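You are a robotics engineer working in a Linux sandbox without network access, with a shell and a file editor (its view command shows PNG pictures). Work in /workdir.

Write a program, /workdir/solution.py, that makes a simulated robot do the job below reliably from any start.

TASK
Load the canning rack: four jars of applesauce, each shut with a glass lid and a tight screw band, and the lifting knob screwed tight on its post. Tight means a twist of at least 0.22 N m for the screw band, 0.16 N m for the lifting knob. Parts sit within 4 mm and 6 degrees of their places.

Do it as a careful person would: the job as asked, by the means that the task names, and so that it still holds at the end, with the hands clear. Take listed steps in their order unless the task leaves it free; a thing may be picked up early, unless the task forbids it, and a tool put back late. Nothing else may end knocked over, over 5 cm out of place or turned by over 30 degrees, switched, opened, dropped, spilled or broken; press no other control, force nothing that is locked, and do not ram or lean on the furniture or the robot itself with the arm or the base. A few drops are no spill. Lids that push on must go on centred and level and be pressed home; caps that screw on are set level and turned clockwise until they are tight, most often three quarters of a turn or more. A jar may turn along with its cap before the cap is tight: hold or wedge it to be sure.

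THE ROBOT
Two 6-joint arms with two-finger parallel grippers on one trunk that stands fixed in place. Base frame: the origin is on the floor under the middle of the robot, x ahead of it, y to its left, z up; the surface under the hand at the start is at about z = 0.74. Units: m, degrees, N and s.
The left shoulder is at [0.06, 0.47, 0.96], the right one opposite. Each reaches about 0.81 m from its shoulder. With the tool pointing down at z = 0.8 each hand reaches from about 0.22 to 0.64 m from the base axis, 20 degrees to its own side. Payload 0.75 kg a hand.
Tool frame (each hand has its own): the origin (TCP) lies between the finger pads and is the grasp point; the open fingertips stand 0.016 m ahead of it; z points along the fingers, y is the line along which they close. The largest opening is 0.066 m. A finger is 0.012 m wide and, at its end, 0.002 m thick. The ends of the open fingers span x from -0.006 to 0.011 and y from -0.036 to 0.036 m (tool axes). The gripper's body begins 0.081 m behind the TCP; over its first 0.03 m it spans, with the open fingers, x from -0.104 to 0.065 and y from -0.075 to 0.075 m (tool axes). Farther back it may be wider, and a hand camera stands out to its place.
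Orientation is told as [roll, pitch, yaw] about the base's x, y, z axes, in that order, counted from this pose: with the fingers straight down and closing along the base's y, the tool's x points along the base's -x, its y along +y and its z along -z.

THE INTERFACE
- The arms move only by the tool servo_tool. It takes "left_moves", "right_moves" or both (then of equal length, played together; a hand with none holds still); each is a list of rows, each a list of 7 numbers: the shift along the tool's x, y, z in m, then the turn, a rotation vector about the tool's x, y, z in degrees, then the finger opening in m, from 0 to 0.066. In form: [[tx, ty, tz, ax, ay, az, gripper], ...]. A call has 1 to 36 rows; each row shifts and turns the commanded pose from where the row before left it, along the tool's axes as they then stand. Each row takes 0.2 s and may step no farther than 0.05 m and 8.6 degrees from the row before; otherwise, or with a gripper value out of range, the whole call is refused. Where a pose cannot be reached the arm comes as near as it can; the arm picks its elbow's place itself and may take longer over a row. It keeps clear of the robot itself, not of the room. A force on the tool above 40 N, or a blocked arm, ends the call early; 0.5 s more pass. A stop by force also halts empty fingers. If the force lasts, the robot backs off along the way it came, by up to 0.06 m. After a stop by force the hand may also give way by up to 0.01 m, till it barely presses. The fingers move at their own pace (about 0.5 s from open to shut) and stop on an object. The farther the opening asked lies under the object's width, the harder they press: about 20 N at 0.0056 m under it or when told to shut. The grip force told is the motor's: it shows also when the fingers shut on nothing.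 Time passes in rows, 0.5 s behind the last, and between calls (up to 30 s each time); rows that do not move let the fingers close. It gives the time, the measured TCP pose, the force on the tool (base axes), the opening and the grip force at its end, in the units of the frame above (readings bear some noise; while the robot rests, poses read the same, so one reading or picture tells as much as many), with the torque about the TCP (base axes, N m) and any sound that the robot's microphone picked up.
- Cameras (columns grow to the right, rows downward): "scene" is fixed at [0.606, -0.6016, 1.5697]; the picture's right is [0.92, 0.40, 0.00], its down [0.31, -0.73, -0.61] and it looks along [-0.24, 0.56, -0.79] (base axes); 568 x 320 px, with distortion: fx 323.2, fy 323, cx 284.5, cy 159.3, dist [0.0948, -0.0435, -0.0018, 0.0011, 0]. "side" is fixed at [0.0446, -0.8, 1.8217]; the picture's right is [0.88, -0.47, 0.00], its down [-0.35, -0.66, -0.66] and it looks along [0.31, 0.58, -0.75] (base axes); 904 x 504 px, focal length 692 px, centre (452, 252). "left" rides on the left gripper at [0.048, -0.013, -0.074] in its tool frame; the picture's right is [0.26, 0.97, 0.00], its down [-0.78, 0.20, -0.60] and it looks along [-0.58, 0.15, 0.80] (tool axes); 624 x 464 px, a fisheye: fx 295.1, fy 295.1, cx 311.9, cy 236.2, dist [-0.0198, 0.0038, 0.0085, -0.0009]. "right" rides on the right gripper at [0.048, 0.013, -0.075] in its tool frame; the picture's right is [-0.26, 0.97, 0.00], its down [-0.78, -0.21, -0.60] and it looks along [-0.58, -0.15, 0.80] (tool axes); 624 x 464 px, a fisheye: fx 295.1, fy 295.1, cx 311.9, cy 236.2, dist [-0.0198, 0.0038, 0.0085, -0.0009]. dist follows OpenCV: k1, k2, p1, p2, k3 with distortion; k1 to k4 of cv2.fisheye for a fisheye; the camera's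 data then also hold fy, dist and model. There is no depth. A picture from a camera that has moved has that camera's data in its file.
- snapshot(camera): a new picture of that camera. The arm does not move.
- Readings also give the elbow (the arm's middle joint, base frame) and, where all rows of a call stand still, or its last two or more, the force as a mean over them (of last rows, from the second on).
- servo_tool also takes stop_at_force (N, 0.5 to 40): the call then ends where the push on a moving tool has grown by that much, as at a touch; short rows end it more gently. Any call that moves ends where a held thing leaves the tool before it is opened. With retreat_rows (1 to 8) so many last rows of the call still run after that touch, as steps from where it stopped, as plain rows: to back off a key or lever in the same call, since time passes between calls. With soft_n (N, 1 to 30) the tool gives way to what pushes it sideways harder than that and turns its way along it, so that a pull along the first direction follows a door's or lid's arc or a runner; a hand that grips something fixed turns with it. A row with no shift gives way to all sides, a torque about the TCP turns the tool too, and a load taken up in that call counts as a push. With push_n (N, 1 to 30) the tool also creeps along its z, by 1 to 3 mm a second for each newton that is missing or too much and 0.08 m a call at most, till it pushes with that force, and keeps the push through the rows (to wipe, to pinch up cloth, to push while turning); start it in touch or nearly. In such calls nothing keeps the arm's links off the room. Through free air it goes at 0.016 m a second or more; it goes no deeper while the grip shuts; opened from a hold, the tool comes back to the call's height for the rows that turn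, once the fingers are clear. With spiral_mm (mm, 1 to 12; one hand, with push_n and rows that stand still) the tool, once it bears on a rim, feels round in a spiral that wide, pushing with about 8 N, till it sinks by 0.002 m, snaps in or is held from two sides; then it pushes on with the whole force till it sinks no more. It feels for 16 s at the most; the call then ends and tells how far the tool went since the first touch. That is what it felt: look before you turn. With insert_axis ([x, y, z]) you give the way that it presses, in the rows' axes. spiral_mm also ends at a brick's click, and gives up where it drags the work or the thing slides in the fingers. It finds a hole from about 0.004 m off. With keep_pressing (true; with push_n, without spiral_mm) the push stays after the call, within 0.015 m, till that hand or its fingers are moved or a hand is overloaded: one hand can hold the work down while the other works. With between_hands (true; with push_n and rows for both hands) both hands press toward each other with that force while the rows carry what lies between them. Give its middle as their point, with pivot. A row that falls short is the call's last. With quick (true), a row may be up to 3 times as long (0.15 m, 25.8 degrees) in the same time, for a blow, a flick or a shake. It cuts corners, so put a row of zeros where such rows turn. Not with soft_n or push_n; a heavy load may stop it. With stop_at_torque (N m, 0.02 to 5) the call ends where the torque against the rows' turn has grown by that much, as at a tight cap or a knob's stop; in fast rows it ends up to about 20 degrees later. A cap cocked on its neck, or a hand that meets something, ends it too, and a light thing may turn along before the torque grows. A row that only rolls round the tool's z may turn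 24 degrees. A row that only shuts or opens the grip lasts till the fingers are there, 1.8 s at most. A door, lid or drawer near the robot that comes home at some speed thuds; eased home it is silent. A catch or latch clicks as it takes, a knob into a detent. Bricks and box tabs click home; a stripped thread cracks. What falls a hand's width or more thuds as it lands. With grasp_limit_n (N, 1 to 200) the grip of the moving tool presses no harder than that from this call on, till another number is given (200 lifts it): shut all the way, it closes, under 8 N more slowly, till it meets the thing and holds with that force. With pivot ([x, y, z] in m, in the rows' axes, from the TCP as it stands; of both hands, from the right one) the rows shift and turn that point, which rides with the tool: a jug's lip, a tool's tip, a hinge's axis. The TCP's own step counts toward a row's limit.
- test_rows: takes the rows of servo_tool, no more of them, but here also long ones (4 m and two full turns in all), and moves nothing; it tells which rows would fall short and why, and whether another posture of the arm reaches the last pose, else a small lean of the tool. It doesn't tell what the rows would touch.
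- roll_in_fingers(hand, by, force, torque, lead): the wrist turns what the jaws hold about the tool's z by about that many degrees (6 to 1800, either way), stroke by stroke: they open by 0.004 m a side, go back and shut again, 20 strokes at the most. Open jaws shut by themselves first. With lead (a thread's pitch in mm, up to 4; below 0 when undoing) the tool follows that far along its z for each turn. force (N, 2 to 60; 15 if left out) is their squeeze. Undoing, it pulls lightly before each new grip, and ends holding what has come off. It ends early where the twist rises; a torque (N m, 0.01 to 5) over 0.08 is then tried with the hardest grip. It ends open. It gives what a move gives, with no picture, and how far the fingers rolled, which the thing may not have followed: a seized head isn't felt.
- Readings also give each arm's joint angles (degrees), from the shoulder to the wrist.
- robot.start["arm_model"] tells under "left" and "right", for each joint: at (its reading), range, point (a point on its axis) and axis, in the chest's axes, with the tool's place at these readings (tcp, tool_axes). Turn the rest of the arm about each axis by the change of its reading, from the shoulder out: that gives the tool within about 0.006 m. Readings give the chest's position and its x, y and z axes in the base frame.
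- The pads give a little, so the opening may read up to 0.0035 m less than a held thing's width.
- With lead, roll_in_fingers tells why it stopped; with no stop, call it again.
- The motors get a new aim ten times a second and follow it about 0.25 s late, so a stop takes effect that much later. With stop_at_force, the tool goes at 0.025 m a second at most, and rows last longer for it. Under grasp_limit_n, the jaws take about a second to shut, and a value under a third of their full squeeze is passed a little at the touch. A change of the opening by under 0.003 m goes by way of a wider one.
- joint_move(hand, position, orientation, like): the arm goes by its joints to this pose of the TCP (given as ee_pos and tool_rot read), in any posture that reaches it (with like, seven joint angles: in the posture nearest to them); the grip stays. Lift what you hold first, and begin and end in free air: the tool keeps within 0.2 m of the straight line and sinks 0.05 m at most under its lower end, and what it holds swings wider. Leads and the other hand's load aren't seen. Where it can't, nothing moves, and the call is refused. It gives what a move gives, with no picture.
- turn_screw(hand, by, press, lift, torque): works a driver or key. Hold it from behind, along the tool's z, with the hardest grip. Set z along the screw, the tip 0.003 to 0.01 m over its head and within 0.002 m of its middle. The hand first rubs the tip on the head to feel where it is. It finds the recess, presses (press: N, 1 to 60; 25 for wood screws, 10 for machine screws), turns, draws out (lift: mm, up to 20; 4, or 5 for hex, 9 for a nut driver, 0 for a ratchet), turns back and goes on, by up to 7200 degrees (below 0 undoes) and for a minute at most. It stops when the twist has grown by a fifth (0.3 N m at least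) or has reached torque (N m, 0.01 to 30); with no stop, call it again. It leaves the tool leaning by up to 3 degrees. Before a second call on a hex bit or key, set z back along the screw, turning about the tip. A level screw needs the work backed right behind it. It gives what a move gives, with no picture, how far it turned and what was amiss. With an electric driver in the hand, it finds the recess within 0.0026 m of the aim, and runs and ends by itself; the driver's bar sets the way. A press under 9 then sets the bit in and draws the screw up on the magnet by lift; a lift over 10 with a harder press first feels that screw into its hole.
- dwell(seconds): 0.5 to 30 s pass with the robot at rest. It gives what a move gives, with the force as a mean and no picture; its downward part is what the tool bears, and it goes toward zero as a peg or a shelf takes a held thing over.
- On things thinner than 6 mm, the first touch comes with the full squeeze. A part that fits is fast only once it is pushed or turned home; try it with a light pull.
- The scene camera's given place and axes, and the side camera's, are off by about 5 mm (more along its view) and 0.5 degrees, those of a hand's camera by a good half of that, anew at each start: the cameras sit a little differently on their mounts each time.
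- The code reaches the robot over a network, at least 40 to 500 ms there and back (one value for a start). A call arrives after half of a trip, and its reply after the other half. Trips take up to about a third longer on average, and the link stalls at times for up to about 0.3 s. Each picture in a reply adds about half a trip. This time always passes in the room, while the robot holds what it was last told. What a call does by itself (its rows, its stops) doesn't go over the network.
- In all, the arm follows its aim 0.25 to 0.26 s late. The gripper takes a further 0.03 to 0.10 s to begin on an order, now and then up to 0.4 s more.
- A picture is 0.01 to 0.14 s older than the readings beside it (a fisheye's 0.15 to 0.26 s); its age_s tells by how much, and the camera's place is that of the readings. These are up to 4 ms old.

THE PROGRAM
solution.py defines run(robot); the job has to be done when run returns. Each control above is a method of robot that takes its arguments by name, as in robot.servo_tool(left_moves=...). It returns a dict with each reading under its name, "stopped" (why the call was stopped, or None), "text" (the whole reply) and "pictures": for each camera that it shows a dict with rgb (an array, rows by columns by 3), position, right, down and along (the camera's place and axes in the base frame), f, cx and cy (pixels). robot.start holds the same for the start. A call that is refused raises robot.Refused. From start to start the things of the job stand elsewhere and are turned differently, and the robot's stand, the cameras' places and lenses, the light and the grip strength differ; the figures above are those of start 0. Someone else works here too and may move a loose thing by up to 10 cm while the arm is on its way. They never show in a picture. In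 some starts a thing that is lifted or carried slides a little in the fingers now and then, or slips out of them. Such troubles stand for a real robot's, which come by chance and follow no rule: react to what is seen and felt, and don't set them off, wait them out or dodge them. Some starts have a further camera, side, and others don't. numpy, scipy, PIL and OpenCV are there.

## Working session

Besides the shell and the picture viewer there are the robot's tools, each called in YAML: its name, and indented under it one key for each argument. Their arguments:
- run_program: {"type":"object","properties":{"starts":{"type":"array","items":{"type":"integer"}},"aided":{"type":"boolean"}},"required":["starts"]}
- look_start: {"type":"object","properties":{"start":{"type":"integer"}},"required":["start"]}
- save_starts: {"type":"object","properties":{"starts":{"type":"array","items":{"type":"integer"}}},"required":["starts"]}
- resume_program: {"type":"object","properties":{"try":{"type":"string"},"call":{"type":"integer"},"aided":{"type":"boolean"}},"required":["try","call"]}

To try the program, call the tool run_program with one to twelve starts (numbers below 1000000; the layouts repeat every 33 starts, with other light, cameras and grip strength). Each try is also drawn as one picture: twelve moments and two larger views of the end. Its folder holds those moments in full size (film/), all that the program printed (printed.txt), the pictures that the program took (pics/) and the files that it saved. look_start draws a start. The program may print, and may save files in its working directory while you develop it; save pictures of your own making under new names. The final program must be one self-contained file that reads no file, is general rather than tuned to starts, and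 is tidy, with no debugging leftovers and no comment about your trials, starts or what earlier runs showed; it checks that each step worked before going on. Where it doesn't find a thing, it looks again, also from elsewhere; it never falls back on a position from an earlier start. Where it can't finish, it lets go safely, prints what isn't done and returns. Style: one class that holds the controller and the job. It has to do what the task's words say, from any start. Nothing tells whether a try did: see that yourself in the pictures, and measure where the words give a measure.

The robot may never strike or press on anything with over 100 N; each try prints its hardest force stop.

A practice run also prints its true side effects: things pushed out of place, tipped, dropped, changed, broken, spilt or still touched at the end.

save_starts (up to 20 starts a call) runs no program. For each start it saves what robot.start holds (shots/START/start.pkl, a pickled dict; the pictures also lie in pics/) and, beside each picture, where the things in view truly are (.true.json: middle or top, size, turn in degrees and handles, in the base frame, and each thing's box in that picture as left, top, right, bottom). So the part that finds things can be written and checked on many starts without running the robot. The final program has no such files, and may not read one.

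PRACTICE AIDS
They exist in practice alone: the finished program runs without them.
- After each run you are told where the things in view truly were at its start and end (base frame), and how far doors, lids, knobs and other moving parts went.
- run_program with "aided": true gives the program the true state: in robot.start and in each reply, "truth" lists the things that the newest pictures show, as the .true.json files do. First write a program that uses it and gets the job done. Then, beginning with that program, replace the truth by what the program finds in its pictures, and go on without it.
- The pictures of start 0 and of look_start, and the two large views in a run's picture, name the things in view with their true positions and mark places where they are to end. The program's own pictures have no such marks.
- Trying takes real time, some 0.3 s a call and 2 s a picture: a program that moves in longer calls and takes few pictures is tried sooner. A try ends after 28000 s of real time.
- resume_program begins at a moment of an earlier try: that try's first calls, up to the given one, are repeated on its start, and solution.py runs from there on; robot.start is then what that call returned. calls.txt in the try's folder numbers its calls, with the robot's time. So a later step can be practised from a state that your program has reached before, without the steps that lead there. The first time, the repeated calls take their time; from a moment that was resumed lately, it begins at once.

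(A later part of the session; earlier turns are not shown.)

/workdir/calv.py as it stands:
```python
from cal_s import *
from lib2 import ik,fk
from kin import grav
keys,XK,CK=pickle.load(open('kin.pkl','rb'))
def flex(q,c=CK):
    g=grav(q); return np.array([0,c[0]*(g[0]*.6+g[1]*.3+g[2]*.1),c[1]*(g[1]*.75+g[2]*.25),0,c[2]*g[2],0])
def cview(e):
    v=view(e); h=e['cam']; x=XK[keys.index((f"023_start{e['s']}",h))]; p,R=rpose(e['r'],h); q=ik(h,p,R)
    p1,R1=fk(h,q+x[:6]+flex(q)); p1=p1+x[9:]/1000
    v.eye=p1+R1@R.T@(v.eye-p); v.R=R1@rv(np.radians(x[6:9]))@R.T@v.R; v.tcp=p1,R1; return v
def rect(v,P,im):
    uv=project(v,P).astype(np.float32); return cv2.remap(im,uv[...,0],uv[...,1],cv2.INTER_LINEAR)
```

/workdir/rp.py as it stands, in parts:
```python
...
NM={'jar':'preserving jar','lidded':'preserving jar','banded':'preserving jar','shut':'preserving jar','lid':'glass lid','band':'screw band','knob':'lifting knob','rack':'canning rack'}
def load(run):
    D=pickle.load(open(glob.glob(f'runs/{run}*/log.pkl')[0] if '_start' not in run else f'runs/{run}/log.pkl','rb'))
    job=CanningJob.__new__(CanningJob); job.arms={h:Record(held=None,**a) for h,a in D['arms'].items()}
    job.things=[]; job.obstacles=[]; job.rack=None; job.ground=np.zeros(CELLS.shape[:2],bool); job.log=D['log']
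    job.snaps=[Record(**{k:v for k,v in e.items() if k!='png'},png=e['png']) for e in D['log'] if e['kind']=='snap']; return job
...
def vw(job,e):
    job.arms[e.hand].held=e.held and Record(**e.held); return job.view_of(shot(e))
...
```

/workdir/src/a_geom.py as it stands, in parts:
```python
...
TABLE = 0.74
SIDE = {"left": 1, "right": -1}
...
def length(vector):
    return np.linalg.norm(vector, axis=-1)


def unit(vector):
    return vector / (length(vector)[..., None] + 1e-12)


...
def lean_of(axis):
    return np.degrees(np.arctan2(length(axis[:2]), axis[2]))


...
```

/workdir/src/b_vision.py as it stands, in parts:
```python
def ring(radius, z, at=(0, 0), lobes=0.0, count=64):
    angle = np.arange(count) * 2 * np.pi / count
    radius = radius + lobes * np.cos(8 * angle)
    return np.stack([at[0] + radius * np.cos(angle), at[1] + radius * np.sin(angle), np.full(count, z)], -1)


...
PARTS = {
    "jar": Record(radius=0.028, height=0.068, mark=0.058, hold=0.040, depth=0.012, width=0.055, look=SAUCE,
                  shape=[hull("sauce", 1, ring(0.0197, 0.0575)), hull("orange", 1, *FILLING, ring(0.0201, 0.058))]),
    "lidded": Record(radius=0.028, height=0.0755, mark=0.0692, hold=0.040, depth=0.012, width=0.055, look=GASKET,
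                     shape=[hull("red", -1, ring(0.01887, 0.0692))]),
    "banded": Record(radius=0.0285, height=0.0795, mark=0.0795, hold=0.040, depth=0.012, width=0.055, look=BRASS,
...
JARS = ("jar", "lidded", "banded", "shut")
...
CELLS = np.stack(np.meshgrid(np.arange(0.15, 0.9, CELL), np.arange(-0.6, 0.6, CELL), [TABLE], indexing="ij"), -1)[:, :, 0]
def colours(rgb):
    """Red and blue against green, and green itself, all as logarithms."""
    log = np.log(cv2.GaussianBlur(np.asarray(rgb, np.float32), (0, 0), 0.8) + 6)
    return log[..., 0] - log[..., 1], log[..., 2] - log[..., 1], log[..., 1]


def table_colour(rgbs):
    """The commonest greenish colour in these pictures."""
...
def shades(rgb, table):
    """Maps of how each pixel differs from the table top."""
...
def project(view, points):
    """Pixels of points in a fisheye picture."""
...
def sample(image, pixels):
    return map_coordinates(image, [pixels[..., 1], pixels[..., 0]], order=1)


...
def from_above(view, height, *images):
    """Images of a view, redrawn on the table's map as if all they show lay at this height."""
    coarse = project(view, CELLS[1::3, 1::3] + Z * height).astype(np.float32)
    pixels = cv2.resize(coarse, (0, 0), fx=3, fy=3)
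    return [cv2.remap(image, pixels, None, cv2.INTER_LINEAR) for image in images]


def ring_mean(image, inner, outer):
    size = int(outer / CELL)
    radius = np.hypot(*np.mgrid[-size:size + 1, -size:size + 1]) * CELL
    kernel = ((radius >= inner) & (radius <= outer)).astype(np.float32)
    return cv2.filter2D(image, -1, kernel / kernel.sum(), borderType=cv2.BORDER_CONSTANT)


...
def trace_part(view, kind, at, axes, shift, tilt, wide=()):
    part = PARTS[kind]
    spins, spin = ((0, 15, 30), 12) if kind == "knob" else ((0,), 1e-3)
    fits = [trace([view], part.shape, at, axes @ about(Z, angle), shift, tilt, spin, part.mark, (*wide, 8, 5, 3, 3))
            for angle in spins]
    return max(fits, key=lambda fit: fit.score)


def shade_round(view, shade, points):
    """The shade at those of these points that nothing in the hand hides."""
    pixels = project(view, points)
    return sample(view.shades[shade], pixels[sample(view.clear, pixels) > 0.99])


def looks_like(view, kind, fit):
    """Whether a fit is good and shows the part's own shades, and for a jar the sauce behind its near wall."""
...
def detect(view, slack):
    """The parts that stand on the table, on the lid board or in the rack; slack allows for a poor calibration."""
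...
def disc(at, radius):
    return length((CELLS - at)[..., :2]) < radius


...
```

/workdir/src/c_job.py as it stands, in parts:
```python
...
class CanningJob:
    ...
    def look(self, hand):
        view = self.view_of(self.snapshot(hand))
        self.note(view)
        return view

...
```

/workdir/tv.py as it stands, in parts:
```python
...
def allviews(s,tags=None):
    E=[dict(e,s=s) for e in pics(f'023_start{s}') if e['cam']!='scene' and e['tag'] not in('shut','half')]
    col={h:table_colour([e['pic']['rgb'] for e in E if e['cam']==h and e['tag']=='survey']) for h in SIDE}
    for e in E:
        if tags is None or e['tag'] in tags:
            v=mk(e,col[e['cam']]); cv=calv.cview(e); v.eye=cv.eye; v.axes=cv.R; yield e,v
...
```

View /workdir/v/m.png

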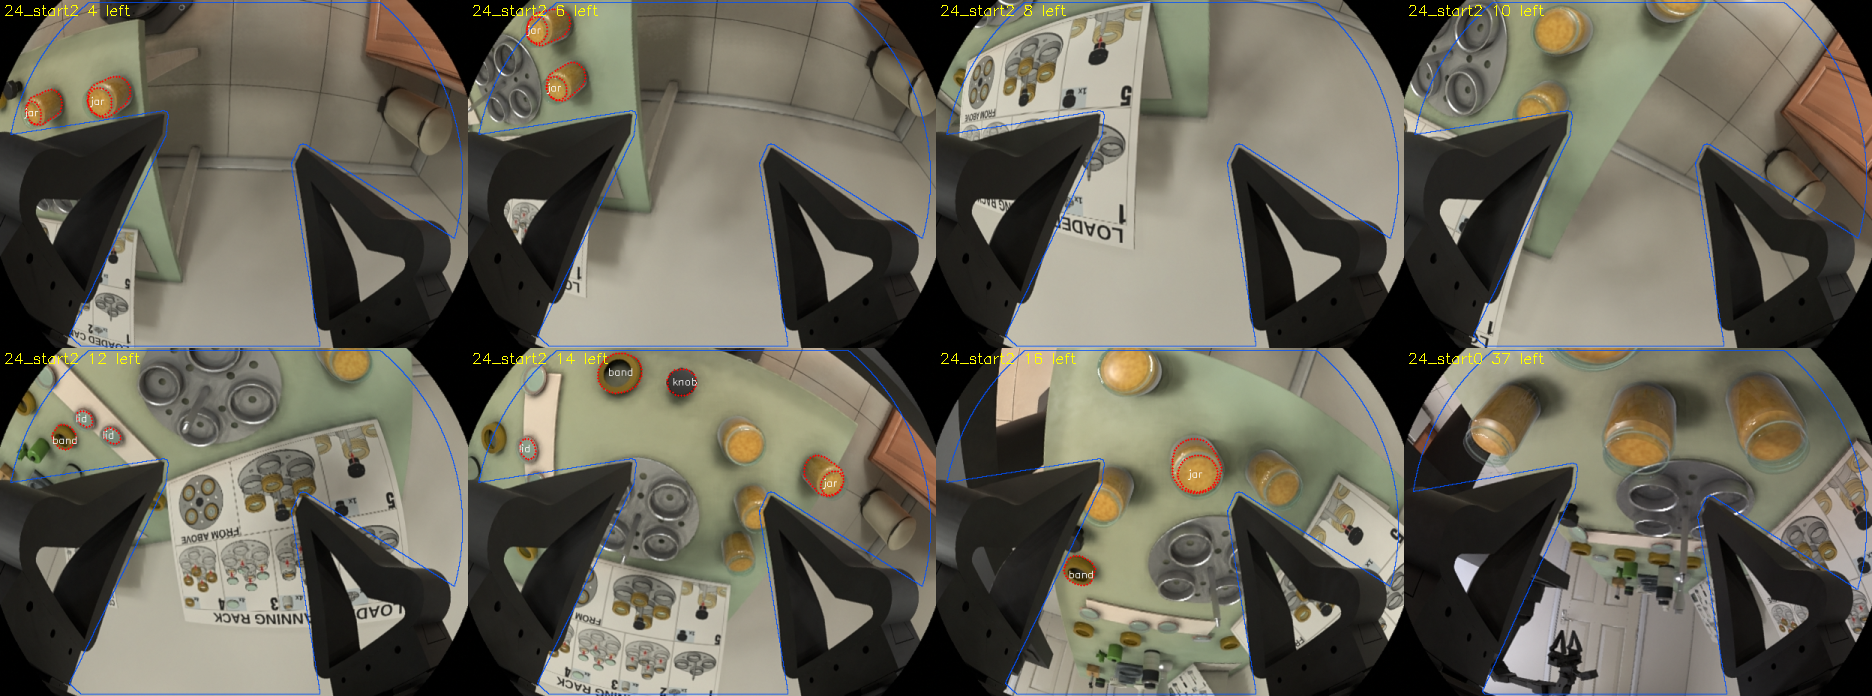

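```bash
cd /workdir; cat > t9.py <<'E'
from rp import *
def why(v,kind,t):
    part=PARTS[kind]; at=np.array(t['centre'])-Z*(.034 if kind in JARS else part.height/2)
    ang=lean_of(v.eye-at-Z*part.mark); vis=(sample(v.clear,project(v,ring(.022,part.mark)+at))>.99).mean()
    if ang>60 or vis<.8: return
    names={n for n,*_ in part.look.rings}; L=dict(zip(names,from_above(v,part.mark+.003,*(v.shades[n] for n in names))))
    m=sum(w*ring_mean(L[n],i,o) for n,i,o,w in part.look.rings); mm=m[disc(at,.012)].max()
    f=trace_part(v,kind,at,np.eye(3),(.005,.005,.0005),1)
    C=[(sh,np.percentile(shade_round(v,sh,f.at+ring(r,part.mark)),[25,75]).round(2)) for sh,r,*_ in part.look.circles]
    ar=shade_round(v,'bare',ring(.052,TABLE,f.at))
    return 'ang%d rng%.2f match%.2f score%.2f seen%.2f like%d around%.2f'%(ang,length(v.eye-at),mm,f.score,f.seen,looks_like(v,kind,f),ar.mean()),C
if __name__=='__main__':
  for r in('024_start0','024_start1','024_start2'):
    job=load(r); n=0
    for e in job.snaps:
        v=vw(job,e); D=detect(v,0)
        for t in e.truth:
            for k in('jar','lid','band','knob'):
              if t['name']==NM[k] and not any(length((d.at-t['centre'])[:2])<.015 for d in D):
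                w=why(v,k,t)
                if w and n<14: print(r[-1],e.n,k,w[0],*(['%s%s'%c for c in w[1]] if 'like0' in w[0] else [])); n+=1
E
python t9.py; cat > t10.py <<'E'
from rp import *
import tv,calv
def stats(name,V,rack,front):
    A=[]
    for v,tab in V:
        R,B,G=(l-t for l,t in zip(colours(v.rgb),tab)); c,s_,d_,g=from_above(v,0,v.clear,(R+B).astype('f'),(R-B).astype('f'),G.astype('f'))
        m=(c>.99)&(length(CELLS-rack)>.125)&(length(CELLS-rack)<.2)&(abs(CELLS[...,1]-rack[1])<.1)&(unit(v.eye-CELLS)[...,2]>.5)&(CELLS[...,0]<rack[0]+.17)&(abs(s_)<.16)&(abs(d_)<.35)&(g>-.8)
        A.append(np.stack([s_[m],d_[m]],1))
    A=np.vstack(A); print(name,'sum',np.percentile(A[:,0],[2,50,98]).round(2),'diff',np.percentile(A[:,1],[2,50,98]).round(2))
for r in('024_start0','024_start1','024_start2'):
    job=load(r); rack=[t for e in job.snaps for t in e.truth if t['name']==NM['rack']][0]['centre']
    stats(r,[(vw(job,e),job.arms[e.hand].table) for e in job.snaps[:14]],np.r_[rack[:2],TABLE],0)
for s in calv.S8:
    EV=list(tv.allviews(s,('survey',))); col={h:table_colour([v.rgb for e,v in EV if v.hand==h]) for h in SIDE}
    rack=[t for e,v in EV for t in e['truth'] if t['name']==NM['rack']][0]['centre']
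    stats(s,[(v,col[v.hand]) for e,v in EV],np.r_[rack[:2],TABLE],0)
E
python t10.py
```

```text
0 12 jar ang36 rng0.35 match0.59 score0.58 seen1.00 like0 around0.72 orange[1. 1.] orange[0.81 0.98] sauce[0.58 0.66]
0 14 lid ang26 rng0.34 match0.36 score0.35 seen1.00 like0 around0.78 red[-0.34 -0.33] red[-0.32 -0.11] orange[0. 0.] dark[0. 0.]
0 14 jar ang54 rng0.47 match0.43 score0.35 seen1.00 like0 around0.60 orange[1. 1.] orange[0.39 0.74] sauce[0.38 0.54]
0 16 jar ang30 rng0.29 match0.65 score0.55 seen1.00 like0 around0.82 orange[1. 1.] orange[0.97 1.  ] sauce[0.6  0.68]
0 16 jar ang45 rng0.33 match0.45 score0.46 seen1.00 like0 around0.72 orange[0.9  0.94] orange[0.53 0.85] sauce[0.49 0.57]
0 16 jar ang12 rng0.26 match0.60 score0.52 seen1.00 like0 around1.00 orange[0.85 1.  ] orange[0.53 1.  ] sauce[0.11 0.8 ]
0 28 jar ang47 rng0.41 match0.68 score0.67 seen1.00 like1 around0.09
0 28 jar ang55 rng0.47 match0.65 score0.63 seen1.00 like0 around0.16 orange[1. 1.] orange[0.59 1.  ] sauce[0.42 0.51]
0 30 lid ang24 rng0.34 match0.56 score0.76 seen1.00 like0 around0.76 red[-0.15 -0.12] red[-0.1  -0.06] orange[0. 0.] dark[0. 0.]
0 30 jar ang38 rng0.37 match0.70 score0.70 seen1.00 like1 around0.01
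0 37 jar ang45 rng0.21 match0.72 score0.58 seen1.00 like0 around0.71 orange[1. 1.] orange[0.83 1.  ] sauce[0.66 0.86]
0 37 jar ang47 rng0.21 match0.51 score0.50 seen1.00 like0 around0.70 orange[0.99 1.  ] orange[0.82 0.96] sauce[0.53 0.71]
0 37 jar ang57 rng0.24 match0.30 score0.56 seen1.00 like0 around0.80 orange[0.38 0.67] orange[0.35 0.76] sauce[0.16 0.43]
0 39 jar ang44 rng0.23 match0.71 score0.54 seen1.00 like0 around0.71 orange[1. 1.] orange[0.99 1.  ] sauce[0.6  0.88]
1 4 jar ang59 rng0.55 match0.54 score0.63 seen1.00 like0 around0.76 orange[0.85 1.  ] orange[0.79 0.89] sauce[0.61 0.78]
1 4 knob ang49 rng0.46 match0.63 score0.70 seen1.00 like0 around0.92 dark[1. 1.] dark[1. 1.] orange[0. 0.]
1 12 jar ang46 rng0.41 match0.52 score0.63 seen1.00 like0 around0.78 orange[1. 1.] orange[0.72 1.  ] sauce[0.53 0.61]
1 14 jar ang16 rng0.33 match0.72 score0.72 seen1.00 like1 around1.00
1 14 jar ang58 rng0.54 match0.51 score0.55 seen1.00 like0 around0.80 orange[0.94 1.  ] orange[0.68 0.84] sauce[0.55 0.64]
1 16 jar ang54 rng0.40 match0.48 score0.64 seen1.00 like0 around0.80 orange[1. 1.] orange[0.59 0.98] sauce[0.56 0.69]
1 28 jar ang49 rng0.43 match0.73 score0.84 seen1.00 like1 around0.73
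1 28 jar ang56 rng0.50 match0.54 score0.59 seen0.85 like0 around0.76 orange[1. 1.] orange[0.54 0.81] sauce[0.42 0.61]
1 30 jar ang16 rng0.33 match0.71 score0.74 seen1.00 like1 around1.00
2 10 jar ang18 rng0.29 match0.75 score0.70 seen1.00 like1 around1.00
2 14 jar ang19 rng0.32 match0.75 score0.64 seen1.00 like1 around0.59
2 14 jar ang48 rng0.42 match0.50 score0.36 seen1.00 like0 around0.61 orange[1. 1.] orange[0.63 0.93] sauce[0.48 0.63]
2 16 jar ang36 rng0.30 match0.61 score0.64 seen1.00 like0 around0.74 orange[1. 1.] orange[0.91 1.  ] sauce[0.55 0.61]
2 20 band ang55 rng0.53 match0.48 score1.00 seen1.00 like0 around0.84 orange[0.55 1.  ]
2 28 jar ang47 rng0.41 match0.59 score0.71 seen1.00 like0 around0.75 orange[1. 1.] orange[0.55 1.  ] sauce[0.57 0.76]
2 30 jar ang21 rng0.33 match0.75 score0.72 seen1.00 like1 around0.44
2 30 lid ang54 rng0.51 match0.45 score0.56 seen0.77 like0 around0.61 red[-0.17  0.06] red[-0.06  0.09] orange[0. 0.] dark[0. 0.]
2 30 band ang59 rng0.59 match0.02 score0.67 seen1.00 like0 around0.75 orange[0.26 1.  ]
2 32 jar ang55 rng0.40 match0.60 score0.71 seen1.00 like0 around0.35 orange[1. 1.] orange[0.73 1.  ] sauce[0.52 0.66]
024_start0 sum [-0.03  0.    0.03] diff [-0.05  0.02  0.11]
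024_start1 sum [-0.04 -0.    0.05] diff [-0.02  0.01  0.19]
024_start2 sum [-0.01  0.03  0.11] diff [-0.02  0.08  0.11]
204 sum [-0.04  0.    0.11] diff [-0.14  0.    0.04]
307 sum [-0.03  0.    0.09] diff [-0.17 -0.    0.03]
410 sum [-0.03 -0.    0.03] diff [-0.03 -0.    0.03]
513 sum [-0.02 -0.    0.04] diff [-0.17 -0.    0.03]
616 sum [-0.03 -0.    0.03] diff [-0.07 -0.    0.04]
719 sum [-0.03  0.    0.12] diff [-0.17 -0.    0.02]
822 sum [-0.04  0.    0.02] diff [-0.02  0.    0.03]
925 sum [-0.04 -0.01  0.04] diff [-0.02  0.01  0.16]
```

```bash
cd /workdir; ls; wc -l src/* dev.py; cat build.sh
```

```text
an1.py
an2.py
build.sh
cal_f.py
cal_f2.py
cal_s.py
calv.py
common.py
data.py
det.pkl
dev.py
exp1.py
exp10.py
exp11.py
exp12.py
exp13.py
exp2.py
exp3.py
exp4.py
exp5.py
exp6.py
exp7.py
exp8.py
exp9.py
geo.py
kin.pkl
kin.py
kin2.py
kin3.py
lay.py
lib0.py
lib1.py
lib2.py
mapv.py
mont.py
obs.pkl
obs.py
osim.py
ov.py
pics
rp.py
runs
shots
sol.py
solution.py
src
start0
t1.py
t10.py
t2.py
t3.py
t4.py
t5.py
t6.py
t7.py
t8.py
t9.py
tcal.py
tv.py
v
vis.py
zoom.py
  162 src/a_geom.py
  340 src/b_vision.py
  833 src/c_job.py
   84 dev.py
 1419 total
cd /workdir; cat src/a_geom.py src/b_vision.py src/c_job.py > sol.py
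if [ "$1" = final ]; then cp sol.py solution.py; else cat sol.py dev.py > solution.py; fi
python -c "import solution" && wc -l solution.py
```

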